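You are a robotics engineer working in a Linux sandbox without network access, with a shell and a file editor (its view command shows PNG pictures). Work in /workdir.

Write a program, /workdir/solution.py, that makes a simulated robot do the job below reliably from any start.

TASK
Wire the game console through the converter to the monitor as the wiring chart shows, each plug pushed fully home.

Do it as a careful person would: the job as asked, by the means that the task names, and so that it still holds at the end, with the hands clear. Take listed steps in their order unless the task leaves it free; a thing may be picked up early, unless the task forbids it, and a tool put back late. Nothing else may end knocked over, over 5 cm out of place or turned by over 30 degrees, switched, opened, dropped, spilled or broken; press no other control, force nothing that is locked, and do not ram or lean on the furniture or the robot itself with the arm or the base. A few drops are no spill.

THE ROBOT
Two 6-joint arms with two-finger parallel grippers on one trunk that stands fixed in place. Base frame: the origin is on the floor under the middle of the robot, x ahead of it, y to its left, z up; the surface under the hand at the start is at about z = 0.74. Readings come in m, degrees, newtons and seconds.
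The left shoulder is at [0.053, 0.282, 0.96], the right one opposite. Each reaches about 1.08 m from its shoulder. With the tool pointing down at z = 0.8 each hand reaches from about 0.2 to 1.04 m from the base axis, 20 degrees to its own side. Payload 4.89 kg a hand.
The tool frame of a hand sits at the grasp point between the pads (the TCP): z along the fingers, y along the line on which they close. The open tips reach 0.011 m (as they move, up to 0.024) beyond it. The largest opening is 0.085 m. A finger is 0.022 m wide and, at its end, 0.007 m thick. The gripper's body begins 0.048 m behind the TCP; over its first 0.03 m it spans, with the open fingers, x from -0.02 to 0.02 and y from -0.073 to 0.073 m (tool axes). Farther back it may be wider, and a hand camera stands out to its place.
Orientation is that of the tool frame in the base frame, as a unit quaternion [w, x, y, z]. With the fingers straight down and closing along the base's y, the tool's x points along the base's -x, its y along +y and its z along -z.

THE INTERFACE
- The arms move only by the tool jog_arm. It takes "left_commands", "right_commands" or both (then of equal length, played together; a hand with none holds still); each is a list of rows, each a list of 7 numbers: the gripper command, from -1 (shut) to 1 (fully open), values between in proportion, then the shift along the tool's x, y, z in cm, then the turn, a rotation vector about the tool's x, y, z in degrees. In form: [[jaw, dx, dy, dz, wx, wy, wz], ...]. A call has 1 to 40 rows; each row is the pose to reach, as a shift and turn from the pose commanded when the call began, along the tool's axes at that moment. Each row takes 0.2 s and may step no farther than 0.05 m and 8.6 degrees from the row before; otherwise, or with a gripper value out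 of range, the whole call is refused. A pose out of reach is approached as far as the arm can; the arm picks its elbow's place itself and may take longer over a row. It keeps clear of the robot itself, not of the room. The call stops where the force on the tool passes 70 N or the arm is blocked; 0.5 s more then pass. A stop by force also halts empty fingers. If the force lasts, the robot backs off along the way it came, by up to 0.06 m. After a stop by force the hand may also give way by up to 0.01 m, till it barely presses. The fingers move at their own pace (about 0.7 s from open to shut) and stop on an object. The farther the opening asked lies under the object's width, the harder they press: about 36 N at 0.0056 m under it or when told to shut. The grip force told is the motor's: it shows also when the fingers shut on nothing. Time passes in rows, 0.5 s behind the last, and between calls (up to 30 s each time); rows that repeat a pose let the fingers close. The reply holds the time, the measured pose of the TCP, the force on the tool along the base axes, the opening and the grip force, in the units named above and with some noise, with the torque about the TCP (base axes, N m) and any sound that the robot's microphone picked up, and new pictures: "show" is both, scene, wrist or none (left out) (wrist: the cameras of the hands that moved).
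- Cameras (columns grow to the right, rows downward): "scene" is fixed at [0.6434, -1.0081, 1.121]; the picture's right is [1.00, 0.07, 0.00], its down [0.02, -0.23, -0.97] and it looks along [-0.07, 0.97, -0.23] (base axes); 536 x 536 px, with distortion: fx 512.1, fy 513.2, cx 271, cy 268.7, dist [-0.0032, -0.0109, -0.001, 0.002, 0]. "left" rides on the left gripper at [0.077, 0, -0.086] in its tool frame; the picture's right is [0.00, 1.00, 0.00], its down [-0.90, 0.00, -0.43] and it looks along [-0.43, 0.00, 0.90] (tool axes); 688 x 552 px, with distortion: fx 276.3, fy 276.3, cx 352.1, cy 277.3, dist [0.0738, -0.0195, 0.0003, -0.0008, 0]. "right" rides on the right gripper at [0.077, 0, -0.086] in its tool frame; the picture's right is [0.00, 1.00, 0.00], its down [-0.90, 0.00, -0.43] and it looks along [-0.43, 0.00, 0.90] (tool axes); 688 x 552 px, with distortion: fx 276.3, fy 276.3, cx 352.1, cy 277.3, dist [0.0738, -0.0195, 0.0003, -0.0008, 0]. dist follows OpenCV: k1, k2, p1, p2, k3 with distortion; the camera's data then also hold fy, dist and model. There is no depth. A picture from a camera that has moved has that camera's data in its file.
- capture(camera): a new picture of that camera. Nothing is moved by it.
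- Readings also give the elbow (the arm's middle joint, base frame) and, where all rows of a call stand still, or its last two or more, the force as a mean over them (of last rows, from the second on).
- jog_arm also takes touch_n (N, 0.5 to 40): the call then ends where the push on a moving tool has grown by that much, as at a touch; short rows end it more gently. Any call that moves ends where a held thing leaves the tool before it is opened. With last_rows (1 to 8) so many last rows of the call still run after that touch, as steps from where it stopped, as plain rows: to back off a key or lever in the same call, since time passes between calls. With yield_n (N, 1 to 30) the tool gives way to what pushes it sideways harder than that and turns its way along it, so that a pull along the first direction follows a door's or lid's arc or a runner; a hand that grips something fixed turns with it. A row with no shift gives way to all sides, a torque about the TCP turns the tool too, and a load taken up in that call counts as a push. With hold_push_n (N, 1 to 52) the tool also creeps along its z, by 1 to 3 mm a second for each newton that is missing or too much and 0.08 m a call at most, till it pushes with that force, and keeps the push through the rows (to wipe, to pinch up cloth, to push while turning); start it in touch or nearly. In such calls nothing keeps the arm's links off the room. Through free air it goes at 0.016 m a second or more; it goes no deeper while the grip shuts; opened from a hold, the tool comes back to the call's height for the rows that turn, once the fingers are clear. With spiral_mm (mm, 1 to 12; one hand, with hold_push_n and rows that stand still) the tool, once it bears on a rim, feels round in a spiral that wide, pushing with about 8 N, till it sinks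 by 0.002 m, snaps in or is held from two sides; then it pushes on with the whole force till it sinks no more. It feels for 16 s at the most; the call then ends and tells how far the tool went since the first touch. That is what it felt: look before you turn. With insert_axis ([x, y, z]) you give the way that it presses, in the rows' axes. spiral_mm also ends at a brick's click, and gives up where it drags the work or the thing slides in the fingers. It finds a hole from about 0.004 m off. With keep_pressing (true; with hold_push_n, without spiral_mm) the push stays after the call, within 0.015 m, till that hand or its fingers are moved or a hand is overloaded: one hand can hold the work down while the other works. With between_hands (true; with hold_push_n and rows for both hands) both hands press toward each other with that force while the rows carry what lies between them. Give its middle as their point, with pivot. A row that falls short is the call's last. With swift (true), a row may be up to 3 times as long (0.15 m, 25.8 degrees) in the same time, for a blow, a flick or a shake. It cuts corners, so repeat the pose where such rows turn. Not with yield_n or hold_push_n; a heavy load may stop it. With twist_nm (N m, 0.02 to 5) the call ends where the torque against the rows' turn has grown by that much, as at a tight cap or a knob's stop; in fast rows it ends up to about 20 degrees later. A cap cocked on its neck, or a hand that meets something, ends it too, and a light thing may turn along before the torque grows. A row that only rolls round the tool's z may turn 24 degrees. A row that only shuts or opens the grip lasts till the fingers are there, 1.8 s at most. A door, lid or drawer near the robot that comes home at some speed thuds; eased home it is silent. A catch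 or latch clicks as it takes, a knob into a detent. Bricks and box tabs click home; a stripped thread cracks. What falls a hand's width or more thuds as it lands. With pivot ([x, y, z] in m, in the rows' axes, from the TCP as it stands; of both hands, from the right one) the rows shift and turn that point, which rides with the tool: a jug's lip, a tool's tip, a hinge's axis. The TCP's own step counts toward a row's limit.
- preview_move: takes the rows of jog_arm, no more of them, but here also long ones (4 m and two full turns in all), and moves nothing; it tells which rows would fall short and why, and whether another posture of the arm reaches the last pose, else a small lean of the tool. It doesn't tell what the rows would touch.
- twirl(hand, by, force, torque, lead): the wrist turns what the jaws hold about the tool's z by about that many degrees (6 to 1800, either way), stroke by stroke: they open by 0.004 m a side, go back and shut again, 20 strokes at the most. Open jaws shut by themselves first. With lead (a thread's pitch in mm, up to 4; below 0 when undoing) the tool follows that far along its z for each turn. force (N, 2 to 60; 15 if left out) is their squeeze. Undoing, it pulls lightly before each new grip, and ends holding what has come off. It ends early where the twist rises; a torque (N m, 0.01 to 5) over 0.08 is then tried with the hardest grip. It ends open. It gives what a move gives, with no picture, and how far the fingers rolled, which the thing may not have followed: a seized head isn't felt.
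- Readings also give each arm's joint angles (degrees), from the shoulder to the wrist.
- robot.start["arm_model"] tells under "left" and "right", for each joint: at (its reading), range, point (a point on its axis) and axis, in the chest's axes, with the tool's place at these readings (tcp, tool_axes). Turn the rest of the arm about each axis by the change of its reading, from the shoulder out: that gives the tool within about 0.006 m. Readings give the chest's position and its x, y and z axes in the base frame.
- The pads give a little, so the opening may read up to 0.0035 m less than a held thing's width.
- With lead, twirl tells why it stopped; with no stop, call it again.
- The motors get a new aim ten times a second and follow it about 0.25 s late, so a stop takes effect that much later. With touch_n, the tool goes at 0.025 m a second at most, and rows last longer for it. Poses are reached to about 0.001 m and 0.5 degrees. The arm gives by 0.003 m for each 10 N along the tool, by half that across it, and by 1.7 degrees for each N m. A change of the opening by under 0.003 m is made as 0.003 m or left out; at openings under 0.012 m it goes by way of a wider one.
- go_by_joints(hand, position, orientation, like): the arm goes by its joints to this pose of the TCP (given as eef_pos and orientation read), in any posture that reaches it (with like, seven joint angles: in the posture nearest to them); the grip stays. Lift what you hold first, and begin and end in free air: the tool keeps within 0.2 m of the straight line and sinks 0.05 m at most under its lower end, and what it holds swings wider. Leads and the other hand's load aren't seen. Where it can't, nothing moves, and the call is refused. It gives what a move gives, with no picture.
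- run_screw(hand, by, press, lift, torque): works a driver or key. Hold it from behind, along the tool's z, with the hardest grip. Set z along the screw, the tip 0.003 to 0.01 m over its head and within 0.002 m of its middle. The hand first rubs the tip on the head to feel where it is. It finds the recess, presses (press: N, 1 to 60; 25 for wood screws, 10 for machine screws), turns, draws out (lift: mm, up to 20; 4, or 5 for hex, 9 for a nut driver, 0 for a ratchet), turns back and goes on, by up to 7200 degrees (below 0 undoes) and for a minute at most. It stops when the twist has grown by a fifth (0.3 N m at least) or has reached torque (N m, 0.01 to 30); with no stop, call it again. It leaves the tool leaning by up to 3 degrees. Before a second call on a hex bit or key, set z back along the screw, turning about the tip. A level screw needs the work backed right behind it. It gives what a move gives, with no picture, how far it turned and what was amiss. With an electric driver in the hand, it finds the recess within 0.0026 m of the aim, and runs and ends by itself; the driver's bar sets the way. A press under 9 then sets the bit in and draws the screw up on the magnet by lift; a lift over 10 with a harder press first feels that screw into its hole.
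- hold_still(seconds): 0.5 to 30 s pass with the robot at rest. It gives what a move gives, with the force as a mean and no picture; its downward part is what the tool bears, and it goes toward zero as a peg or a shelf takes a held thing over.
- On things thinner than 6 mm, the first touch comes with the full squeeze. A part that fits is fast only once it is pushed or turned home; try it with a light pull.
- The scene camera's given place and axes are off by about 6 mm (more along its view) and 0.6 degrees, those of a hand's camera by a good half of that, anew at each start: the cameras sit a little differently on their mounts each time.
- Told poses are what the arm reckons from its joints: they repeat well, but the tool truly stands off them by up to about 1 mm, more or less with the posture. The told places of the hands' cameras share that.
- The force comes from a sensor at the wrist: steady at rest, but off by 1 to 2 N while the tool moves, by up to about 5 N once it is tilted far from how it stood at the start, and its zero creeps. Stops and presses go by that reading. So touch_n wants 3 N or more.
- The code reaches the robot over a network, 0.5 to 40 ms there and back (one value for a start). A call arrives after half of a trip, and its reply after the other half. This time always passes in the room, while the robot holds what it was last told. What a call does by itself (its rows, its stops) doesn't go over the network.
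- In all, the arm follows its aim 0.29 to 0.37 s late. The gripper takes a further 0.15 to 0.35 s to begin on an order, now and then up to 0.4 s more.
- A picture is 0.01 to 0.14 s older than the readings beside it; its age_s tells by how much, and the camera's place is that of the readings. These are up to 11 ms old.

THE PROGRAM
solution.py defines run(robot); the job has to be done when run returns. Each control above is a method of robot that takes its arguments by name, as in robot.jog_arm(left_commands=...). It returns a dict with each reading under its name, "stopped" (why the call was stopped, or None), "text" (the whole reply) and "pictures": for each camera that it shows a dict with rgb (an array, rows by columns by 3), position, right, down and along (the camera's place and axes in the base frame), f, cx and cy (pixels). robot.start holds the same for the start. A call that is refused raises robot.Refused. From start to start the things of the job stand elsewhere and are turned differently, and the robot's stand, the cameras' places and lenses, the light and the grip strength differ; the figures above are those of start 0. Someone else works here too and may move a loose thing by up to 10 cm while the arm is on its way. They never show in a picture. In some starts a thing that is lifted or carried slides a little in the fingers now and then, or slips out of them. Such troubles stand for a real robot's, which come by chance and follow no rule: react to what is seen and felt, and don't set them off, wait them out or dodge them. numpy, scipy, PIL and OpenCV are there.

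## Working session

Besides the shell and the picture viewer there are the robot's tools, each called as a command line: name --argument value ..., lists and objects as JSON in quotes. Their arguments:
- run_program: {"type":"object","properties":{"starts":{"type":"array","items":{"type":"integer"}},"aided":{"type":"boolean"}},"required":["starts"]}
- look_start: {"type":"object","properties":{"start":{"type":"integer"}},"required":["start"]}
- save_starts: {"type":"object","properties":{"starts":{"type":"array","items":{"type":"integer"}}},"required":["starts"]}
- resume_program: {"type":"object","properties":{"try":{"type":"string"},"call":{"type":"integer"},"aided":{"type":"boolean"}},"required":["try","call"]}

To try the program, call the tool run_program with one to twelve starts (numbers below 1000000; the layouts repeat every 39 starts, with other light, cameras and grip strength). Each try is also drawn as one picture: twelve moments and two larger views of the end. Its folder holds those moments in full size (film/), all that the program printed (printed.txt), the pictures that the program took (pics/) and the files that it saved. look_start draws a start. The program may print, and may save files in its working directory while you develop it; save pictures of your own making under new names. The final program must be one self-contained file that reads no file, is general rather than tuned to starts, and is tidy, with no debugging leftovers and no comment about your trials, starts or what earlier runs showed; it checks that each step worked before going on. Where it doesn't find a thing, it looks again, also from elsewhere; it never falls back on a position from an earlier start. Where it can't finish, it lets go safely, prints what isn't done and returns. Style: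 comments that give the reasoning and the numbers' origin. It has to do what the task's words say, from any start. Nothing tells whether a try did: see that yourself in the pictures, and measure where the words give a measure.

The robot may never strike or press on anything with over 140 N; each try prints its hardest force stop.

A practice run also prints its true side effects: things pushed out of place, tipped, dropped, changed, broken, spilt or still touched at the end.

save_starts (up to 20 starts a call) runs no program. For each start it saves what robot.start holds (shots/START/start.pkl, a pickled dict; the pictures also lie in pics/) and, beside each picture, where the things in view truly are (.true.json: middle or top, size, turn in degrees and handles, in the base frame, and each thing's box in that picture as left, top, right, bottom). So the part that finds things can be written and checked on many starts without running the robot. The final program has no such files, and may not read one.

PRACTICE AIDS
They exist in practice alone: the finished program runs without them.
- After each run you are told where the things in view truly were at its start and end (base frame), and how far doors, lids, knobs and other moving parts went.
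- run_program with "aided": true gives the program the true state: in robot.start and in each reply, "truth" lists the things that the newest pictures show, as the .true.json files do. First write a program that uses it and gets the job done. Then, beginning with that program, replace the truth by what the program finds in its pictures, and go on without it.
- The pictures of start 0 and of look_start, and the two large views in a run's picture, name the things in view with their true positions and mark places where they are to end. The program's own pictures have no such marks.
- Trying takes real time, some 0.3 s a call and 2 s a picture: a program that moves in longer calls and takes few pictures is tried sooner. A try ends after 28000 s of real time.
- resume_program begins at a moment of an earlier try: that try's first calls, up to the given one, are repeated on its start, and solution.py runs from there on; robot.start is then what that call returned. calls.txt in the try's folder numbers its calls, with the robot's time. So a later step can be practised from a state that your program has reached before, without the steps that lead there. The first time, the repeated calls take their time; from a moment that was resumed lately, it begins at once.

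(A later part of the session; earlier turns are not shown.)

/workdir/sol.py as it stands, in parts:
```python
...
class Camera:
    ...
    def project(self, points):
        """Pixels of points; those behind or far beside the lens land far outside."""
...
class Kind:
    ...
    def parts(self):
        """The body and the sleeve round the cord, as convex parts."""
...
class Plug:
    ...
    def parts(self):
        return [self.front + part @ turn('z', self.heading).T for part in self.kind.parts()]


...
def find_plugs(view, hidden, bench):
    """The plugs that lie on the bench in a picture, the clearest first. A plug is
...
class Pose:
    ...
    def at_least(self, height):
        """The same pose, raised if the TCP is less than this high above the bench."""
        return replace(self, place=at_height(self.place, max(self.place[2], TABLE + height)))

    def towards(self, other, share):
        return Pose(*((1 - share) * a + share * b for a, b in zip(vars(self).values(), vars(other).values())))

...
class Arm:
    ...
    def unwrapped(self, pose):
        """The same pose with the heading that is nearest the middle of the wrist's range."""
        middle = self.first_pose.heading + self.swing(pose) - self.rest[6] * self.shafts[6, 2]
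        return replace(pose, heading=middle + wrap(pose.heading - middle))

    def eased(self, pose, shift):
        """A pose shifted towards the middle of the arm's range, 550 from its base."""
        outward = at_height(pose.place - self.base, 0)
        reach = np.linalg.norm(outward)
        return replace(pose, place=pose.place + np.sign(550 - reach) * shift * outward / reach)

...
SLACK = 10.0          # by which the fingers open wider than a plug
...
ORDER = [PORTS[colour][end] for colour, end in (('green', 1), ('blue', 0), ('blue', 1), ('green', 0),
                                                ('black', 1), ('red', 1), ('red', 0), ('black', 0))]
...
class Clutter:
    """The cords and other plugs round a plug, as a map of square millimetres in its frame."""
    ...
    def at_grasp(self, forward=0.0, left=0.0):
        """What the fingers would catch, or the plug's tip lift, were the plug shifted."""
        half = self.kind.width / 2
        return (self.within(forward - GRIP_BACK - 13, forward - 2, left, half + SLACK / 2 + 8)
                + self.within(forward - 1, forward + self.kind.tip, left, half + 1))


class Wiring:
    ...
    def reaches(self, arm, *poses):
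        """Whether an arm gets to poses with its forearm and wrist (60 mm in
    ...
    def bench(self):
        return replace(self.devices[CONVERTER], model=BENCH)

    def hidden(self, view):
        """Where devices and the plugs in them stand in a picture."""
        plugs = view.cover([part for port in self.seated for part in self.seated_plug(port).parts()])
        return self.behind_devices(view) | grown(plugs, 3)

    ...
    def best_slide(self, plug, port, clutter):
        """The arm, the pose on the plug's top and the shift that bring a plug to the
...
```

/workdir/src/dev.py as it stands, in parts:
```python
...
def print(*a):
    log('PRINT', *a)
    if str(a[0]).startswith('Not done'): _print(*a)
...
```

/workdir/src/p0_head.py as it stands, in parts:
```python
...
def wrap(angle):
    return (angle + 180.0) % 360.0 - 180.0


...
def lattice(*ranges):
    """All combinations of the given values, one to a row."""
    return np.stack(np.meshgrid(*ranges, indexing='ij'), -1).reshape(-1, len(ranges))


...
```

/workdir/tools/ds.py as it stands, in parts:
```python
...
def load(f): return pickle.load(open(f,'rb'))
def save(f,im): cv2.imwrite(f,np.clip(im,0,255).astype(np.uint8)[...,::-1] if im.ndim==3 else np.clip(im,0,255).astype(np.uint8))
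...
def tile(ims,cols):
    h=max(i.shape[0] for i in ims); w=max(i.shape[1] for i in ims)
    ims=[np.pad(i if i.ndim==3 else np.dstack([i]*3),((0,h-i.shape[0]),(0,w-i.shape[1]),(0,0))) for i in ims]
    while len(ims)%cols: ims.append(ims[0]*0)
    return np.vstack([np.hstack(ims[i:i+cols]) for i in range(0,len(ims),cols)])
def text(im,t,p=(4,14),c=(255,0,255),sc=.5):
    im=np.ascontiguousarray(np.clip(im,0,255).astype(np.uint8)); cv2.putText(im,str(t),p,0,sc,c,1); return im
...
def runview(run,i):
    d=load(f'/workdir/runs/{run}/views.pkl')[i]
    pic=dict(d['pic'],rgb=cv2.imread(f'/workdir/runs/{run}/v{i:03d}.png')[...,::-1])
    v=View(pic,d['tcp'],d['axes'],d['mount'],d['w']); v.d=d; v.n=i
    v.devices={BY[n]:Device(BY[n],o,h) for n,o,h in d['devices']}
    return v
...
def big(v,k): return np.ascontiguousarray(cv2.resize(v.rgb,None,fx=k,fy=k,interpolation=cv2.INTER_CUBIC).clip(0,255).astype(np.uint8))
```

```bash
cd /workdir && sed -n 1,340p src/p5_job.py
```

```text
# -------------------------------------------------------------------- the job

GRIP_BACK = 15.0      # the pads' middle lies this far behind a plug's front: 4 mm stay free
TIP_GAP = 1.5         # between the fingertips and the bench in a grasp
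SLACK = 10.0          # by which the fingers open wider than a plug
TRAVEL_HEIGHT = 110   # of the TCP: the fingertips pass over the devices and all cords
CARRY_HEIGHT = 100    # a little less with a plug, so that its lead is not lifted far
TRIES = 6             # for each plug


@dataclass(frozen=True)
class Port:
    """A socket that the chart wants a plug in."""
    model: Model
    socket: Socket

    def __str__(self):
        return f'{self.model.name} {self.socket.label}'


# Each lead's two ports, the left one first.
PORTS = {colour: [Port(model, next(s for s in model.sockets if s.label == label)) for model, label in ends]
         for colour, ends in CHART.items()}
# The long sound lead lies outermost, where the loops of the others come to rest,
# so it goes early. Its monitor end draws it onto the bench, whereas its console
# end alone could push it over the edge. The others start with the plug that
# lies nearer the devices, under the sockets.
ORDER = [PORTS[colour][end] for colour, end in (('green', 1), ('blue', 0), ('blue', 1), ('green', 0),
                                                ('black', 1), ('red', 1), ('red', 0), ('black', 0))]


@dataclass(frozen=True)
class Hold:
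    """How a plug sits in the hand: the tool's lean with the plug level, and the
    plug's front in the tool frame."""
    kind: Kind
    lean: float
    front: np.ndarray

    @classmethod
    def planned(cls, kind, lean):
        reach, sin, cos = tip_reach(kind.width), np.sin(np.radians(lean)), np.cos(np.radians(lean))
        above = TIP_GAP + reach * cos + 11 * abs(sin) - kind.height / 2
        return cls(kind, lean, np.array([GRIP_BACK + reach * sin, 0, -above]) @ Pose(UP, 0, lean).axes)

    def pose(self, plug):
        """The tool's pose that has a plug at its place in the fingers."""
        pose = Pose(plug.front, plug.heading, self.lean)
        return replace(pose, place=plug.front - pose.axes @ self.front)

    def parts_at(self, pose):
        axes = turn('ZYX', [pose.heading, self.lean - pose.lean, pose.roll])
        return [pose.place + pose.axes @ self.front + part @ axes.T for part in self.kind.parts()]


class Clutter:
    """The cords and other plugs round a plug, as a map of square millimetres in its frame."""
    SPAN = 140

    def __init__(self, plug, view, hidden):
        self.kind = kind = plug.kind
        forward, left = np.meshgrid(*[np.arange(-self.SPAN, self.SPAN + 1.0)] * 2, indexing='ij')
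        ground = plug.point(forward, left) + (3 - kind.height / 2) * UP
        body = grown(view.cover(plug.parts()), 4)
        own_cord = abs(left) < 6 + 0.5 * (-forward - kind.length)
        self.map = np.zeros(forward.shape)
        for colour, share in view.colours.items():
            own = colour == kind.colour
            share = cv2.morphologyEx(share * ~(hidden | body & own), cv2.MORPH_OPEN, disc(1))
            self.map += (view.resample(share, ground) > 0.5) & ~(own_cord & own)
        # Cords cover about a twenty-fifth of the bench; that is the guess for what the hand hides.
        self.map += 0.04 * (1 - view.resample(view.clear.astype(np.float32), ground))

    def within(self, rear, front, left, half_width):
        x0, x1, y0, y1 = (round(self.SPAN + v) for v in (rear, front, left - half_width, left + half_width))
        return self.map[x0:x1 + 1, y0:y1 + 1].sum()

    def at_grasp(self, forward=0.0, left=0.0):
        """What the fingers would catch, or the plug's tip lift, were the plug shifted."""
        half = self.kind.width / 2
        return (self.within(forward - GRIP_BACK - 13, forward - 2, left, half + SLACK / 2 + 8)
                + self.within(forward - 1, forward + self.kind.tip, left, half + 1))


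class Wiring:
    def __init__(self, robot):
        self.arms = [Arm(robot, 'right'), Arm(robot, 'left')]   # the right one is nearer the work
        self.arm = None         # the one at work; the other is parked
        self.devices = {}
        self.loose = []         # plugs seen lying on the bench
        self.duds = []          # places where the fingers found no plug
        self.seated = set()     # ports that hold their plug
        self.spared = set()     # those of them that the hand keeps away from

    # -- getting about

    def obstacles(self):
        things = list(self.devices.values())
        if CONVERTER in self.devices:
            things.append(replace(self.devices[CONVERTER], model=WALL))
        for port in (port for port in self.spared if port.model in self.devices):
            offset, kind = port.socket.offset, port.socket.kind   # a push on the cord's first 40 mm prises a plug out
            box = (offset - kind.width / 2, offset + kind.width / 2, -kind.length - 40, 0, SOCKET_HEIGHT + kind.height / 2)
            things.append(replace(self.devices[port.model], model=Model('plug', (), (box,))))
        return things

    def room(self, pose, opening):
        """The least distance between the hand and an obstacle."""
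        points = pose.place + hand_points(round(opening)) @ pose.axes.T
        return min((thing.distance(points).min() for thing in self.obstacles()), default=np.inf)

    def other(self, arm):
        return self.arms[1 - self.arms.index(arm)]

    def reaches(self, arm, *poses):
        """Whether an arm gets to poses with its forearm and wrist (60 mm in
        radius) clear of the obstacles and of the parked arm."""
        for pose in poses:
            points = arm.skeleton(arm.unwrapped(pose))
            if (points is None or any(thing.distance(points).min() < 65 for thing in self.obstacles())
                    or spatial.distance.cdist([*points, pose.place], self.other(arm).parked_points).min() < 160):
                return False
        return True

    def go(self, arm, pose, opening=None, height=TRAVEL_HEIGHT, **options):
        """Go up, over and down to a pose, as low as the obstacles allow."""
        pose, widest = arm.unwrapped(pose), max(arm.opening, opening or 0)
        if len(self.devices) < len(MODELS):
            height = 270   # over the tallest, wherever it stands
        for level, shift in lattice([height, height + 50, height + 100, 290], [0, 40, 80]):
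            start, end = (arm.eased(p.at_least(level), shift) for p in (arm.aim, pose))
            way = [start.towards(end, share) for share in np.linspace(0, 1, 15)]
            if all(self.room(p, widest) > 8 for p in way) and self.reaches(arm, *way):
                break
        else:
            raise Setback('there is no clear way for the arm')
        if arm.aim.place[2] < TABLE + 80:   # straight out from among the cords, with the fingers as they are
            arm.move(arm.aim.at_least(85), **options)
        return arm.move(start, end, pose, opening=opening, **options)

    def travel(self, pose, opening):
        if not self.go(self.arm, pose, opening):
            raise Setback('the hand did not arrive')

    def park(self, arm):
        if not self.go(arm, arm.parked, FULL_OPENING):
            raise Setback('an arm did not get out of the way')

    def use(self, arm):
        if arm is not self.arm:
            self.park(self.other(arm))
            self.arm = arm

    def look_from(self, pose):
        """A picture with open fingers from a pose, or from as near it as an arm gets."""
        for arm in self.arms:
            for near in (arm.eased(pose, shift) for shift in (0, 40, 80)):
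                if self.room(near, FULL_OPENING) > 15 and self.reaches(arm, near):
                    self.use(arm)
                    self.travel(near, FULL_OPENING)
                    return arm.look()
        return None

    # -- the devices

    def taken(self):
        return {model: [port.socket for port in self.seated if port.model is model] for model in MODELS}

    def seated_plug(self, port):
        device = self.devices[port.model]
        return Plug(port.socket.kind, device.mouth(port.socket), device.heading)

    def behind_devices(self, view, but=None):
        """Mask of the pixels that the known devices fill."""
        mask = np.zeros(view.shape, bool)
        for device in (device for model, device in self.devices.items() if model is not but):
            mask |= device.hides(view)
        return mask

    def spot_devices(self, view):
        """Add the missing devices that a picture shows. A front that is partly
        hidden counts only once the others, which could be taken for it, are known."""
        facing = self.arm.pose.heading
        while len(self.devices) < len(MODELS):
            missing = [model for model in MODELS if model not in self.devices]
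            found = search_devices(view, self.behind_devices(view), missing, view.place + 300 * ahead(facing),
                                   420, facing + np.arange(-60, 61, 2), self.taken())
            for device in sorted(found.values(), key=lambda d: -d.score):
                inside = device.point(np.arange(-70, 71, 10), 30, 10)
                if (device.score > 0.86 and device.shown > (0.85 if len(missing) > 1 else 0.45)
                        and all(other.distance(inside).min() > 0 for other in self.devices.values())):
                    self.devices[device.model] = device
            if len(self.devices) + len(missing) == len(MODELS):
                return

    def find_devices(self):
        """Look over the bench until each device's front has been seen. The hands
        start above the work, so the search starts between them."""
        self.devices = {model: device for model, device in self.devices.items() if device.score > 0}
        middle = at_height(sum(arm.first_pose.place for arm in self.arms) / 2, TABLE + 270)
        for swing, aside, back in ((0, 0, 60), (0, -150, 60), (0, 150, 60), (-35, 0, 60), (35, 0, 60),
                                   (0, 0, -60), (-35, -150, 0), (35, 150, 0), (0, 0, 160)):
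            missing = [model for model in MODELS if model not in self.devices]
            if not missing:
                return
            pose = Pose(middle, 20 + swing, 25).moved(-back, aside)
            if self.devices:   # the devices stand in a row, some 220 mm apart
                known = self.devices.get(CONVERTER) or next(iter(self.devices.values()))
                along = 220 * (MODELS.index(missing[0]) - MODELS.index(known.model))
                pose = Pose(known.point(along, 270, -120), known.heading + swing, 25).moved(-back, aside / 2)
            view = self.look_from(pose)
            if view is not None:
                self.spot_devices(view)
        if len(self.devices) < len(MODELS):
            raise Setback('a device is not in sight')

    def refit(self, view, model, held=()):
        """Update a device's place from a close picture. If it is not there, its
        score becomes 0, and it is looked for afresh before the next step."""
        hidden = self.behind_devices(view, model) | grown(view.cover(held), 5)
        device = fit_device(view, hidden, self.devices[model], self.taken()[model])
        if device.score < 0.8:
            device = search_devices(view, hidden, [model], device.origin, 130,
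                                    device.heading + np.arange(-30, 31, 2), self.taken())[model]
            if device.score < 0.88 or device.shown < 0.45:
                device = replace(self.devices[model], score=0.0)
        self.devices[model] = device
        return device.score > 0

    def access(self, monitor):
        """How far the converter stands from the hand and the cord at the
        monitor's nearest socket."""
        socket = monitor.model.sockets[0]
        home = Hold.planned(socket.kind, 0).pose(Plug(socket.kind, monitor.mouth(socket), monitor.heading))
        hand = hand_points(round(socket.kind.width + SLACK)) @ home.axes.T
        cord = monitor.point(socket.offset - 4, SOCKET_HEIGHT, np.arange(-80, 0, 10))
        points = np.vstack([home.place + hand, home.moved(-socket.kind.tip - 12).place + hand, cord])
        return self.devices[CONVERTER].distance(points).min()

    def slide_path(self):
        """The shortest slide of the monitor to its right that frees its sockets. On
        the way it is turned into line as far as two fingers can, 0.3 degrees a mm."""
        converter, depth = self.devices[CONVERTER], MONITOR.boxes[0][3]
        path = [self.devices[MONITOR]]
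        while self.access(path[-1]) < 12 and len(path) < 30:
            last = path[-1]
            middle = last.point(5, 0, depth / 2)
            for angle in (np.clip(wrap(converter.heading - last.heading), -1.5, 1.5), 0):
                heading = last.heading + angle
                step = replace(last, origin=middle - depth / 2 * ahead(heading), heading=heading)
                if converter.distance(step.point(np.arange(-114, 115, 4), 0)).min() > 4:
                    break
            path.append(step)
        return path

    def make_room(self):
        """Where the monitor stands behind the converter, slide it out sideways,
        with both fingertips against the side of its base."""
        opening, lean = 70, 18   # the lean keeps the hand off the screen

        def against(monitor, roll, gap=0):
            skew = np.degrees(np.arctan(np.sin(np.radians(lean)) * np.tan(np.radians(roll))))
            pose = Pose(UP, monitor.heading - 90 - skew, lean, roll)   # both tips touch at once
            return replace(pose, place=monitor.point(-114 - gap, 34, 62) - pose.axes @ [-11, 0, tip_reach(opening)])

        for _ in range(3):
            if self.access(self.devices[MONITOR]) > 3:
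                return
            path = self.slide_path()
            for arm, roll in itertools.product(self.arms, (0, 10, 20, 30)):   # a roll lengthens the reach
                start = against(path[0], roll, 12)
                if self.room(start, opening) > 2 and self.reaches(arm, start, start.moved(up=70), against(path[-1], roll)):
                    break
            else:
                raise Setback('the hand cannot get beside the monitor')
            self.use(arm)
            self.travel(start.moved(up=70), opening)
            if arm.move(arm.near(start), step=10, touch_n=8):
                arm.move(*(arm.near(against(monitor, roll, -3)) for monitor in path), step=6, touch_n=38)
            # The fingertips tell how far the monitor has come; a picture then tells it exactly.
            self.devices[MONITOR] = min(path, key=lambda m: np.linalg.norm(against(m, roll).place - arm.pose.place))
            arm.move(arm.aim.moved(-15), arm.aim.moved(-15, 0, 80))
            view = self.look_from(Pose(self.devices[MONITOR].point(0, 200, -130), path[-1].heading, 20))
            if view is None or not self.refit(view, MONITOR):
                raise Setback('the monitor is not where it was pushed to')
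            self.note_plugs(view)

    # -- the loose plugs

    def bench(self):
        return replace(self.devices[CONVERTER], model=BENCH)

    def hidden(self, view):
        """Where devices and the plugs in them stand in a picture."""
        plugs = view.cover([part for port in self.seated for part in self.seated_plug(port).parts()])
        return self.behind_devices(view) | grown(plugs, 3)

    def note_plugs(self, view):
        """Replace what is known of loose plugs by what a picture shows."""
        hidden = self.hidden(view)
        sure = (view.clear & ~hidden).astype(np.float32)
        seen = find_plugs(view, hidden, self.bench())
        kept = [plug for plug in self.loose if sample(sure, view.project(plug.parts()[0])).mean() < 0.9]
        self.loose = distinct(seen + kept)
        return seen

    def forget(self, plug):
        self.loose = [p for p in self.loose
                      if p.kind is not plug.kind or np.linalg.norm(p.middle - plug.middle) > plug.kind.width]

    def needed(self, kind):
        return sum(port.socket.kind is kind and port not in self.seated for port in ORDER)

    def candidates(self, kind):
        """The loose plugs of a kind: the likeliest ones, as many as are still needed.
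        A raised bend of cord can pass for a plug until the fingers have tried it."""
        def doubt(plug):
            return 0.15 * sum(np.linalg.norm(plug.middle - dud) < 25 for dud in self.duds) - plug.score

        return sorted((plug for plug in self.loose if plug.kind is kind), key=doubt)[:self.needed(kind)]

    def survey(self, kinds):
        """Look over the bench before the devices until the plugs of these kinds are clear."""
        row = self.devices[CONVERTER]
        for along, out, height, swing in ((0, 150, 270, 0), (190, 110, 210, 0), (-170, 110, 210, 0),
                                          (140, 230, 200, 20), (-120, 230, 200, -20),
                                          (260, 40, 250, -30), (-260, 120, 230, 50)):
            if all(sum(plug.score > 0.66 for plug in self.candidates(kind)) == self.needed(kind) for kind in kinds):
                return
            view = self.look_from(Pose(row.point(along, height, -out), row.heading + swing, 10))
            if view is not None:
                self.note_plugs(view)

    def plug_for(self, port):
        """The loose plug meant for a port. Of two like plugs, the one on the left, seen
        from the cord, goes to the left socket, so that the lead does not cross itself."""
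        plugs = self.candidates(port.socket.kind)
        if len(plugs) == 2:
```

```bash
cd /workdir && sed -n 340,680p src/p5_job.py
```

```text
        if len(plugs) == 2:
            pointing = bearing(ahead(plugs[0].heading) + ahead(plugs[1].heading))
            plugs.sort(key=lambda plug: -plug.front @ ahead(pointing + 90))
            return plugs[PORTS[port.socket.kind.colour].index(port)]
        return plugs[0] if plugs else None

    def covers(self, port):
        """How many other loose plugs the cord from a port would come to lie over."""
        device, own = self.devices[port.model], self.plug_for(port)
        count = 0
        for plug in (plug for kind in KINDS for plug in self.candidates(kind) if plug is not own):
            aside, _, depth = (plug.middle - device.mouth(port.socket)) @ device.axes.T
            count += ramp(abs(aside), 65, 40) * ramp(-depth, 200, 100)
        return count

    # -- taking a plug

    def plan(self, plug, port, margin=2.0):
        """An arm and a hold that suit both the plug and its socket, or None. A lean
        lengthens the reach, but leaves less of the pads on the plug."""
        for leans in ((0, 10, 20), (30,)):
            for arm, lean in itertools.product(self.arms, leans):
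                hold = Hold.planned(plug.kind, lean)
                grasp, home = hold.pose(plug), hold.pose(self.seated_plug(port))
                if (self.room(grasp, plug.kind.width + SLACK) > margin
                        and self.reaches(arm, home.moved(8), grasp, grasp.moved(up=60))):
                    return arm, hold
        return None

    def inspect(self, plug, arms):
        """Look closely at a plug from above and behind, with the fingers set to take it."""
        opening, grasp = plug.kind.width + SLACK, Hold.planned(plug.kind, 0).pose(plug)
        for arm, lean, up, forward in itertools.product(arms, (0, 15), (65, 90, 130), (35, 10, 60, -15)):
            pose = replace(grasp, lean=lean).moved(forward, 0, up)
            if self.room(pose, opening) > 8 and self.reaches(arm, pose):
                self.use(arm)
                self.travel(pose, opening)
                return arm.look()
        raise Setback('the hand cannot get above the plug')

    def pressing(self, spot, heading):
        """An arm and a pose that have the shut fingertips on a spot, if possible
        flat and with their narrow way along the heading."""
        for lean, arm, angle in itertools.product((0, 15, -15), self.arms, sorted(range(-180, 180, 15), key=abs)):
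            pose = Pose(UP, heading + 90 + angle, lean)
            pose = replace(pose, place=spot - pose.axes @ [11 * np.sign(lean), 0, tip_reach(0)])
            if self.room(pose, 0) > 1 and self.reaches(arm, pose, pose.moved(up=60)):
                return arm, pose
        return None

    def best_slide(self, plug, port, clutter):
        """The arm, the pose on the plug's top and the shift that bring a plug to the
        freest place where it can be gripped, or None."""
        kind, options = plug.kind, []
        for spot in (-kind.straight / 2, -4.0, 4 - kind.straight):
            press = self.pressing(plug.point(spot) + kind.height / 2 * UP, plug.heading)
            for distance, angle in lattice([15, 25, 35, 50, 70], range(0, 360, 20)) if press else ():
                forward, left, _ = distance * ahead(angle)
                if kind.round and abs(left) > 18:
                    continue   # a round plug rolls, half as far as the pads go, and would leave them
                goes = left / 2 if kind.round else left
                run_into = clutter.within(spot + min(forward, 0) - 9, spot + max(forward, 0) + 9, 0, kind.width / 2 + 2)
                swept = clutter.within(forward / 2 - kind.length, forward / 2, goes / 2, (abs(goes) + kind.width) / 2)
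                cost = clutter.at_grasp(forward, goes) + 2 * run_into + 0.5 * swept + 0.4 * distance + 0.3 * abs(spot + kind.straight / 2)
                options.append((cost, *press, plug.point(forward, left) - plug.front,
                                replace(plug, front=plug.point(forward, goes))))
        for _, arm, pose, shift, goal in sorted(options, key=lambda option: option[0]):
            ends, last = goal.point([kind.tip + 5, -kind.length - 12]), replace(pose, place=pose.place + shift)
            around = at_height(goal.middle, TABLE) + 35 * np.array([ahead(a) for a in range(0, 360, 45)])
            if (self.bench().distance(around).max() < 1
                    and all(device.distance(ends).min() > 5 for device in self.devices.values())
                    and self.room(last, 0) > 1 and self.plan(goal, port, 7) and self.reaches(arm, last)):
                return arm, pose, shift, goal
        return None

    def slide(self, arm, pose, shift):
        """Press on a plug's top and draw it along: the pads grip it better than the bench does."""
        self.use(arm)
        self.travel(pose.moved(up=35), 0)
        pose = arm.near(pose)
        arm.move(pose.moved(up=9), step=15, touch_n=8)
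        if not arm.move(pose.moved(up=-3), step=2, touch_n=4):
            arm.move(replace(arm.aim, place=arm.aim.place + shift), step=4, hold_push_n=4)
        arm.move(arm.aim.moved(up=60), step=20)

    def approach(self, port):
        """Find the plug for a port and, if cords or a device are in the way of the
        fingers, slide it free. Returns it, the hold and whether cords are still near."""
        self.survey([port.socket.kind])
        slides = 0
        for _ in range(9):
            known = self.plug_for(port)
            if known is None:
                raise Setback('its plug is not in sight')
            plan = self.plan(known, port)
            view = self.inspect(known, plan[:1] if plan else self.arms)
            self.forget(known)
            plug = next((p for p in self.note_plugs(view) if p.kind is known.kind and abs(wrap(p.heading - known.heading)) < 25
                         and np.linalg.norm(p.middle - known.middle) < 20), None)
            if plug is None:
                continue
            plan, clutter = self.plan(plug, port), Clutter(plug, view, self.hidden(view))
            crowded = clutter.at_grasp() > 10
            slide = self.best_slide(plug, port, clutter) if not plan or crowded and slides < 3 else None
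            if slide:
                self.slide(*slide[:3])
                self.forget(plug)
                self.loose.insert(0, slide[3])
                slides += 1
            elif not plan:
                raise Setback('the hand cannot get at its plug')
            elif plan[0] is self.arm:
                return plug, plan[1], crowded
        raise Setback('its plug does not come to lie free')

    def holds(self, kind):
        """The pads give by up to a millimetre; a cord caught with the plug adds more than two."""
        return -2.5 < self.arm.opening - kind.width < 1.5

    def pick(self, port):
        """Grip the plug for a port where it lies. Returns that plug and the hold."""
        plug, hold, crowded = self.approach(port)
        arm, kind = self.arm, plug.kind
        grasp = arm.unwrapped(hold.pose(plug)).moved(up=2.3 if crowded else 0)   # over the cords, which are 4 thick
        if abs(grasp.heading - arm.aim.heading) > 90:
            self.travel(grasp.moved(up=65), kind.width + SLACK)
        if arm.move(grasp.moved(up=45), grasp.moved(up=16), step=25):
            arm.move(grasp, step=4, touch_n=7)
        if np.linalg.norm(arm.pose.place - grasp.place) > 3:
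            arm.move(arm.aim.moved(up=60))
            raise Setback('the fingers did not get down round the plug')
        arm.grip(0)
        if not self.holds(kind):
            self.let_go(kind)
            self.duds.append(plug.middle)
            raise Setback('the fingers did not close on the plug')
        # The pads centre the plug; along its length and in height it stays where it lay.
        front = (plug.front - arm.pose.place) @ arm.pose.axes
        return plug, replace(hold, front=front * [1, 0, 1])

    def let_go(self, kind):
        """Ease off any push, so that the hand does not spring forward, and lift away."""
        arm = self.arm
        load = -arm.force @ ahead(arm.pose.heading)
        if load > 6:
            arm.move(arm.aim.moved(-GIVE * (load - 3)))
        arm.grip(kind.width + SLACK)
        arm.move(arm.aim.moved(-3, 0, 60), step=20)

    def lay_down(self, plug, hold):
        """Lay a held plug on the bench: at the given place, or as near it as its cord allows."""
        arm, grasp = self.arm, hold.pose(plug)
        if arm.opening > 2:
            with contextlib.suppress(Setback):
                self.go(arm, grasp.moved(up=25), height=CARRY_HEIGHT, touch_n=10)
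            arm.move(replace(arm.aim, place=at_height(arm.aim.place, grasp.place[2])), step=4, touch_n=6)
        self.let_go(hold.kind)

    # -- plugging it in

    def offset(self, view, kind, parts):
        """How well a plug matches its expected outline in a picture, and by how
        much it seems to lie further ahead."""
        score, shift = match_outline(view, evidence(view, kind.colour, np.zeros(view.shape, bool)), parts, 14)
        middle, sleeve = parts[0].mean(0), parts[1].mean(0)
        along = (middle - sleeve) / np.linalg.norm(middle - sleeve)
        per_mm = view.project(middle + along) - view.project(middle)
        return score, shift @ per_mm / (per_mm @ per_mm)

    def carry(self, kind, pose):
        """Carry a plug, stopping where its cord pulls. A cord that runs round a device's
        foot gives at 10 to 14 N, half of what shifts the device: it is then drawn
        out a little further than needed, so that it hangs slack afterwards."""
        arm = self.arm
        onward = np.sign((pose.place - arm.aim.place) @ ahead(pose.heading + 90))
        arrived = (self.go(arm, pose, height=CARRY_HEIGHT, touch_n=7)
                   or all(self.go(arm, p, height=CARRY_HEIGHT, touch_n=15) for p in (pose.moved(-15, 35 * onward), pose)))
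        if not self.holds(kind):
            raise Setback('the plug slipped in the fingers')
        if not arrived:
            raise Setback('the cord is caught')

    def aim_at(self, hold, port):
        """Carry the plug to above and before its socket, look at both, and return
        the pose that has it home."""
        arm, kind = self.arm, hold.kind
        for _ in range(3):
            home = hold.pose(self.seated_plug(port))
            self.carry(kind, replace(home, lean=max(home.lean, 12)).moved(-kind.tip - 22, 0, 45))
            view = arm.look()
            held = hold.parts_at(arm.pose)
            score, slip = self.offset(view, kind, held)
            if score < 0.35 or abs(slip) > 3:
                raise Setback('the plug slipped in the fingers')
            if not self.refit(view, port.model, held):
                raise Setback('the device is no longer there')
            if port.model is MONITOR and self.access(self.devices[MONITOR]) < 1:
                raise Setback('the converter is in the way')
            seen = hold.pose(self.seated_plug(port))
            if np.linalg.norm(seen.place - home.place) < 15:
                return arm.near(seen)
        raise Setback('the device does not stay put')

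    def press_home(self, home):
        """Push until the plug snaps in. The aim lies only so far beyond home that
        the arm's give makes some 25 N: the monitor slides from about 20 N on."""
        arm = self.arm
        way = (home.place - arm.aim.place) @ ahead(home.heading)
        arm.move(arm.aim.moved(way + 8), step=1.5, touch_n=24)
        return arm.snapped

    def insert(self, hold, port):
        """Straight in as seen; failing that, by feeling for the socket."""
        arm, kind = self.arm, hold.kind
        for feel in (False, True):
            home = self.aim_at(hold, port)
            ready = home.moved(-kind.tip - 6)
            if not arm.move(ready.moved(-5, 0, 8), ready, step=20):
                raise Setback('something is in the way before the socket')
            if feel:
                arm.jog([arm.aim] * 5, hold_push_n=10, spiral_mm=5,
                        insert_axis=(ahead(home.heading) @ arm.aim.axes).tolist())
            if arm.snapped or self.press_home(home):
                return
            arm.move(arm.aim.moved(-kind.tip - 20), step=4)
        raise Setback('the plug did not go in')

    def connect(self, port):
        plug, hold = self.pick(port)
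        try:
            self.insert(hold, port)
        except Setback:
            self.lay_down(plug, hold)
            raise
        self.let_go(hold.kind)
        self.forget(plug)
        self.seated.add(port)

    # -- checking

    def push_again(self, port, gap):
        """Grip a plug that sits in its socket, perhaps a gap short of home, and push.
        One that stands out and does not snap in is taken out. Returns whether it is home."""
        plug, kind = self.seated_plug(port), port.socket.kind
        plan = self.plan(plug, port, margin=-1)
        if not plan:
            raise Setback('the hand cannot get at the plug')
        arm, hold = plan
        self.use(arm)
        home = arm.unwrapped(hold.pose(plug))
        self.travel(home.moved(-gap - 2, 0, 50), kind.width + SLACK)
        if arm.move(home.moved(-gap - 2), step=8, touch_n=6):
            arm.grip(0)
        held = self.holds(kind)
        if held and not self.press_home(home.moved(-2)) and gap:
            arm.move(arm.aim.moved(-kind.tip - 20), step=4)
            self.lay_down(replace(plug, front=at_height(plug.point(-70), TABLE + kind.height / 2)), hold)
            return False
        self.let_go(kind)
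        return held

    def check(self):
        """Look at the plugs in each device and see to those that are not home. A plug
        pops as it comes loose; if the pictures do not account for the pops, all are pushed."""
        gaps, faults = {}, 0
        for model in (model for model, sockets in self.taken().items() if sockets):
            device = self.devices[model]
            view = self.look_from(Pose(device.point(0, 130, -55), device.heading, 10))
            if view is None or not self.refit(view, model):
                raise Setback(f'the {model.name} is no longer there')
            for port in [port for port in ORDER if port in self.seated and port.model is model]:
                kind = port.socket.kind
                score, shift = self.offset(view, kind, self.seated_plug(port).parts())
                if score < 0.5 or shift < -kind.tip - 2:
                    self.seated.remove(port)
                else:
                    gaps[port] = -shift if shift < -2 else 0.0   # the picture tells it to about a millimetre
                faults += gaps.get(port, 1) > 0
        unexplained = sum(arm.pops for arm in self.arms) > faults
        doubtful = {port: gap for port, gap in gaps.items() if gap or unexplained}
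        for port, gap in doubtful.items():
            if not self.push_again(port, gap):
                self.seated.remove(port)
        for arm in self.arms:
            arm.pops = 0
        return not doubtful

    # -- the whole

    def next_port(self, tries):
        """The first in the order that buries no other plug and has not failed often."""
        waiting = [port for port in ORDER if port not in self.seated and tries[port] < TRIES]
        console_end, monitor_end = PORTS['green']
        if monitor_end not in self.seated and console_end in waiting:
            waiting.remove(console_end)
        return min(waiting, default=None, key=lambda port: 0.03 * ORDER.index(port) + 0.1 * tries[port] + self.covers(port))

    def work(self):
        """Returns True once a last look has shown every plug home."""
        tries = dict.fromkeys(ORDER, 0)
        for _ in range(TRIES * len(ORDER)):
            port, self.spared = None, self.seated
            try:
                self.find_devices()
                self.make_room()
                if len(self.seated) == len(ORDER) or any(arm.pops for arm in self.arms):
                    if self.check() and len(self.seated) == len(ORDER):
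                        return True
                    continue
                if not any(tries.values()):
                    self.survey(KINDS)
                port = self.next_port(tries)
                if port is None:
                    break
                if tries[port] >= 3:   # the only way to it may lead past other plugs
                    self.spared = set()
                tries[port] += 1
                self.connect(port)
            except Setback as setback:
                print(f'{port or "Setback"}: {setback}')
        return False


def run(robot):
    job = Wiring(robot)
    done = job.work()
    with contextlib.suppress(Setback):
        job.park(job.arm or job.arms[0])
    missing = [str(port) for port in ORDER if port not in job.seated]
    if missing:
        print('Not done: no plug in', ', '.join(missing))
    elif not done:
        print('Not done: the last check of the plugs')
```

```bash
cd /workdir && cat tools/ds.py tools/t15.py tools/t18.py tools/sub.py sm lg mv.py; ls shots | head -50; ls runs
```

```text
import sys,glob,pickle,os; sys.path.insert(0,'/workdir')
from sol import *
def load(f): return pickle.load(open(f,'rb'))
def save(f,im): cv2.imwrite(f,np.clip(im,0,255).astype(np.uint8)[...,::-1] if im.ndim==3 else np.clip(im,0,255).astype(np.uint8))
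_m={}
def mount(s,n):
    f=f'/workdir/view/mount_{s}_{n}.pkl'
    if not os.path.exists(f):
        g=[load(f'/workdir/shots/{s}/start.pkl')['pictures'][n]]
        if 1<=s<=12: g+=[load(f)['pic'] for f in sorted(glob.glob(f'/workdir/runs/007_start{s}/{n[0].upper()}_*.pkl')) if 'shut' not in f][:2]
        pickle.dump(calibrate_mount(g),open(f,'wb'))
    return load(f)
def oldview(f,s,n):
    d=load(f); return View(d['pic'],d['p']*1000,d['R'],mount(s,n),d.get('w',.085)*1000)
def tile(ims,cols):
    h=max(i.shape[0] for i in ims); w=max(i.shape[1] for i in ims)
    ims=[np.pad(i if i.ndim==3 else np.dstack([i]*3),((0,h-i.shape[0]),(0,w-i.shape[1]),(0,0))) for i in ims]
    while len(ims)%cols: ims.append(ims[0]*0)
    return np.vstack([np.hstack(ims[i:i+cols]) for i in range(0,len(ims),cols)])
def text(im,t,p=(4,14),c=(255,0,255),sc=.5):
    im=np.ascontiguousarray(np.clip(im,0,255).astype(np.uint8)); cv2.putText(im,str(t),p,0,sc,c,1); return im
BY={m.name:m for m in MODELS}
def runview(run,i):
    d=load(f'/workdir/runs/{run}/views.pkl')[i]
    pic=dict(d['pic'],rgb=cv2.imread(f'/workdir/runs/{run}/v{i:03d}.png')[...,::-1])
    v=View(pic,d['tcp'],d['axes'],d['mount'],d['w']); v.d=d; v.n=i
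    v.devices={BY[n]:Device(BY[n],o,h) for n,o,h in d['devices']}
    return v
def wire(im,v,c,col=(255,0,255),k=1):
    for i in range(8):
        for b in (1,2,4):
            if not i&b:
                p=v.project(c[i]+np.linspace(0,1,12)[:,None]*(c[i|b]-c[i]))
                cv2.polylines(im,[np.round(((p+.5)*k-.5)*8).astype(np.int32)],False,col,1,cv2.LINE_AA,3)
def big(v,k): return np.ascontiguousarray(cv2.resize(v.rgb,None,fx=k,fy=k,interpolation=cv2.INTER_CUBIC).clip(0,255).astype(np.uint8))
from ds import *
class R: start=load('shots/30/start.pkl')
D=load('view/DEV.pkl')
for s,m in ((30,(146,132,-1)),(14,(99,114,-19)),(24,(176,53,-36)),(5,(160,110,-24)),(20,(140,130,6)),(17,(190,80,15)),(25,(170,120,-12))):
    R.start=load(f'shots/{s}/start.pkl'); W=Wiring(R)
    o,h=D[s][:2]
    if s==14: o,h=np.array([711,24.3,740]),0
    c=Device(CONVERTER,at_height(o,740),h); W.devices={CONVERTER:c,MONITOR:Device(MONITOR,c.point(m[0],0,m[1]),h+m[2]),CONSOLE:Device(CONSOLE,c.point(-217,0,0),h)}
    p=W.slide_path(); e=p[-1]

    def against(monitor, roll, gap=0,lean=18):
            skew = np.degrees(np.arctan(np.sin(np.radians(lean)) * np.tan(np.radians(roll))))
            pose = Pose(UP, monitor.heading - 90 - skew, lean, roll)   # both tips touch at once
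            return replace(pose, place=monitor.point(-114 - gap, 34, 62) - pose.axes @ [-11, 0, tip_reach(70)])
    print(s,W.access(p[0]),len(p),np.round((e.origin-c.origin)@np.array([ahead(h-90),ahead(h)]).T),e.heading-h)
    if len(p)>1:
      for r in (0,10,20,30,40): print('  ',r,round(W.room(against(p[0],r,12),70)),[W.reaches(a,against(p[0],r,12)) for a in W.arms],[W.reaches(a,against(e,r)) for a in W.arms],round(against(e,r).axes[:,1]@ahead(e.heading-90),3))
from ds import *
import time
def hid(v):
    h=np.any([d.hides(v) for d in v.devices.values()],0)
    parts=[]
    for p in ORDER:
        if str(p) in v.d['seated']:
            d=v.devices[p.model]; parts+=Plug(p.socket.kind,d.mouth(p.socket),d.heading).parts()
    return h|grown(v.cover(parts),3)
if __name__=='__main__':
  for a in sys.argv[1:]:
    run,ii=a.split(':')
    for i in map(int,ii.split(',')):
        v=runview(run,i); t=time.time(); h=hid(v); t1=time.time()
        P=find_plugs(v,h,replace(v.devices[CONVERTER],model=BENCH))
        print(run[9:],i,f'{t1-t:.2f} {time.time()-t1:.2f}',' '.join(f'{p.kind.name[:3]}({p.front[0]:.0f},{p.front[1]:.0f}){p.score:.2f}' for p in P))
def sub(f,a,b):
    f='/workdir/src/'+f; s=open(f).read(); assert s.count(a)==1,(f,a,s.count(a)); open(f,'w').write(s.replace(a,b))
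def between(f,a,b,new):
    f='/workdir/src/'+f; s=open(f).read(); i=s.index(a); j=s.index(b,i) if b else len(s); open(f,'w').write(s[:i]+new+s[j:])
#!/bin/bash
# sm RUN: one-line story of a run
grep -E "next_port|PRINT|VIEW.*inspect|best_slide|clutter|press_home|push_again|'pop'|thud|leant|blocked|passed|Trace|SHORT|check" runs/$1/log.txt | sed -E "s/ t[0-9]+\]/]/g; s/.*VIEW ([0-9]+) inspect/v\1/; s/next_port  -> (...)[a-z]* /\n\1 /; s/.*clutter .* ([0-9]+)$/c\1/; s/.*best_slide  -> None/noslide/; s/.*best_slide.*/SLIDE/; s/.*press_home  -> True/OK/; s/press_home  -> False/MISS/; s/PRINT [^:]*: //; s/ +jog.*('pop'|thud|leant|blocked|passed|SHORT).*/ \1!/; s/\] /]/" | cut -c1-70 | tr '\n' ' ' | sed -E 's/\] (mon|con)/]\1/g'; echo
#!/bin/bash
# lg RUN FROM TO [width]: compact log of calls FROM..TO
awk -v a=$2 -v b=$3 '{n=substr($1,2)+0; if ($1 ~ /^\[[0-9]/) c=n; if (c>=a && c<=b) print}' runs/$1/log.txt | grep -v "'show'" | sed -E "s/ +/ /g; s/ t[0-9]+\]/]/; s/\{'touch_n': ([0-9]+)\.0\}/T\1/; s/the force on the tool changed by.*/TOUCH/; s/([0-9])\.[0-9],/\1,/g; s/, /,/g; s/jog //" | cut -c1-${4:-150}
import sys; from tools.ds import *
# mv.py out cols scale run:i[:x0,y0,x1,y1] ...
k=float(sys.argv[2]); ims=[]
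for a in sys.argv[3:]:
    p=a.split(':')
    for i in p[1].split(','):
        f=glob.glob(f'runs/{p[0]}/film/{i[1:]}*')[0] if i[0]=='f' else f'runs/{p[0]}/v{int(i):03d}.png'
        im=cv2.imread(f)[...,::-1]
        if len(p)>2: x0,y0,x1,y1=map(int,p[2].split(',')); im=im[y0:y1,x0:x1]
        ims.append(text(cv2.resize(im,None,fx=k,fy=k,interpolation=cv2.INTER_AREA if k<1 else cv2.INTER_CUBIC),p[0][9:]+':'+i))
save('view/a.png',tile(ims,int(sys.argv[1])))
0
1
10
11
12
13
14
15
16
17
18
19
2
20
21
22
23
24
25
26
27
28
29
3
30
31
32
33
34
35
36
37
38
4
5
6
7
8
9
003_start0
004_start1
005_start0
006_start0
007_start1
007_start10
007_start11
007_start12
007_start2
007_start3
007_start4
007_start5
007_start6
007_start7
007_start8
007_start9
008_start0
008_start14
008_start3
008_start30
009_start14
010_start30
011_start0
011_start14
011_start17
011_start20
011_start24
011_start29
011_start3
011_start30
012_start0
013_start20
```

```bash
cd /workdir && cat > tools/t19.py <<'E'
from ds import *
import time
class R: start=None
bad=0
for s in range(39):
    R.start=load(f'shots/{s}/start.pkl'); t=time.time()
    try:
        W=Wiring(R)
    except Exception as e:
        print(s,'init',repr(e)); continue
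    out=[]
    for a in W.arms:
        t=time.time()
        pose=a.unwrapped(a.parked); ok=None
        for level, shift in lattice([270,320,370, 290], [0, 40, 80]):
            start, end = (a.eased(p.at_least(level), shift) for p in (a.aim, pose))
            way = [start.towards(end, share) for share in np.linspace(0, 1, 15)]
            if W.reaches(a,*way): ok=(level,shift);break
        out.append((a.side,ok,np.round(a.parked.place).tolist(),round(a.parked.heading),round(time.time()-t,2)))
    if s<4 or any(o[1]!=(270,0) for o in out): print(s,out)
E
python tools/t19.py; python tools/t15.py
```

```text
0 [('right', (np.int64(270), np.int64(0)), [326.0, -535.0, 1140.0], -23, 0.01), ('left', (np.int64(270), np.int64(0)), [316.0, 557.0, 1140.0], 28, 0.01)]
1 [('right', (np.int64(270), np.int64(0)), [291.0, -595.0, 1140.0], -37, 0.01), ('left', (np.int64(270), np.int64(0)), [320.0, 548.0, 1140.0], 26, 0.01)]
2 [('right', (np.int64(270), np.int64(0)), [339.0, -499.0, 1140.0], -16, 0.01), ('left', (np.int64(270), np.int64(0)), [291.0, 596.0, 1140.0], 37, 0.01)]
3 [('right', (np.int64(270), np.int64(0)), [338.0, -502.0, 1140.0], -16, 0.01), ('left', (np.int64(270), np.int64(0)), [307.0, 571.0, 1140.0], 32, 0.01)]
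30 0.0 14 [212. 132.] 4.163336342344337e-17
   0 8 [True, False] [False, False] -0.0
   10 12 [True, False] [False, False] 0.0
   20 12 [True, False] [True, False] 0.0
   30 2 [True, True] [True, False] -0.0
   40 0 [True, True] [True, False] -0.0
14 0.0 26 [221.  72.] -16.0
   0 8 [False, False] [False, False] -0.0
   10 12 [False, True] [False, False] 0.0
   20 12 [False, True] [True, True] -0.0
   30 3 [False, True] [True, True] 0.0
   40 0 [False, True] [True, True] 0.0
24 0.0 9 [215.  26.] -30.0
   0 8 [False, False] [False, False] -0.0
   10 12 [False, True] [False, True] 0.0
   20 12 [False, True] [True, True] 0.0
   30 12 [False, True] [True, True] -0.0
   40 7 [True, True] [True, True] 0.0
5 0.0 10 [220.  91.] -10.5
   0 7 [False, False] [False, False] -0.0
   10 12 [False, False] [False, True] -0.0
   20 12 [False, True] [False, True] 0.0
   30 12 [False, True] [False, True] -0.0
   40 12 [False, True] [True, True] 0.0
20 0.0 17 [212. 131.] 0.0
   0 8 [False, True] [False, False] -0.0
   10 0 [True, True] [False, False] -0.0
   20 0 [True, True] [False, False] -0.0
   30 0 [True, True] [True, True] 0.0
   40 0 [True, True] [True, True] -0.0
17 0.0 4 [204.  84.] 15.0
   0 0 [True, True] [False, False] 0.0
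   10 0 [True, True] [True, True] -0.0
   20 0 [True, True] [True, True] -0.0
   30 0 [True, True] [True, True] 0.0
   40 0 [True, True] [True, True] -0.0
25 0.0 7 [211. 114.] -3.0
   0 8 [False, False] [False, False] -0.0
   10 12 [False, True] [False, True] 0.0
   20 12 [False, True] [True, True] -0.0
   30 12 [True, True] [True, True] 0.0
   40 4 [True, True] [True, True] 0.0
```

```bash
cd /workdir && cat > tools/t20.py <<'E'
from ds import *
from t18 import hid
import time
class R: start=None
ims=[]
for run in sys.argv[1:]:
    s=int(run.split('start')[1]); R.start=load(f'shots/{s%39}/start.pkl'); W=Wiring(R)
    for i,d in enumerate(load(f'runs/{run}/views.pkl')):
        if d['by']!='inspect': continue
        v=runview(run,i); W.devices=v.devices; W.seated={p for p in ORDER if str(p) in d['seated']}; W.spared=W.seated
        h=W.hidden(v); P=find_plugs(v,h,W.bench())
        P=[p for p in P if abs(p.kind.width+SLACK-d['w'])<3 and abs(wrap(p.heading-d['pose'][1]))<15 and np.linalg.norm((p.middle-v.tcp)[:2])<70]
        if not P: continue
        p=P[0]; c=Clutter(p,v,h); g=c.at_grasp()
        port=next(q for q in ORDER if q.socket.kind is p.kind)
        plan=W.plan(p,port); t=time.time()
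        sl=W.best_slide(p,port,c) if g>10 or not plan else None
        im=big(v,1)
        if sl:
            for part in sl[3].parts(): cv2.polylines(im,[cv2.convexHull(v.project(part).astype(np.int32))],True,(255,255,0),1)
        x,y=v.project(p.middle).astype(int); x=np.clip(x,110,570); y=np.clip(y,110,440)
        ims.append(text(im[y-110:y+110,x-110:x+110],f'{s}:{i} c{g:.0f} {"plan" if plan else "NO"} {time.time()-t:.1f}'))
save('view/a.png',tile(ims[:48],8))
print(len(ims))
E
python tools/t20.py 011_start29 011_start20 011_start0 011_start30
```

```text
71
```

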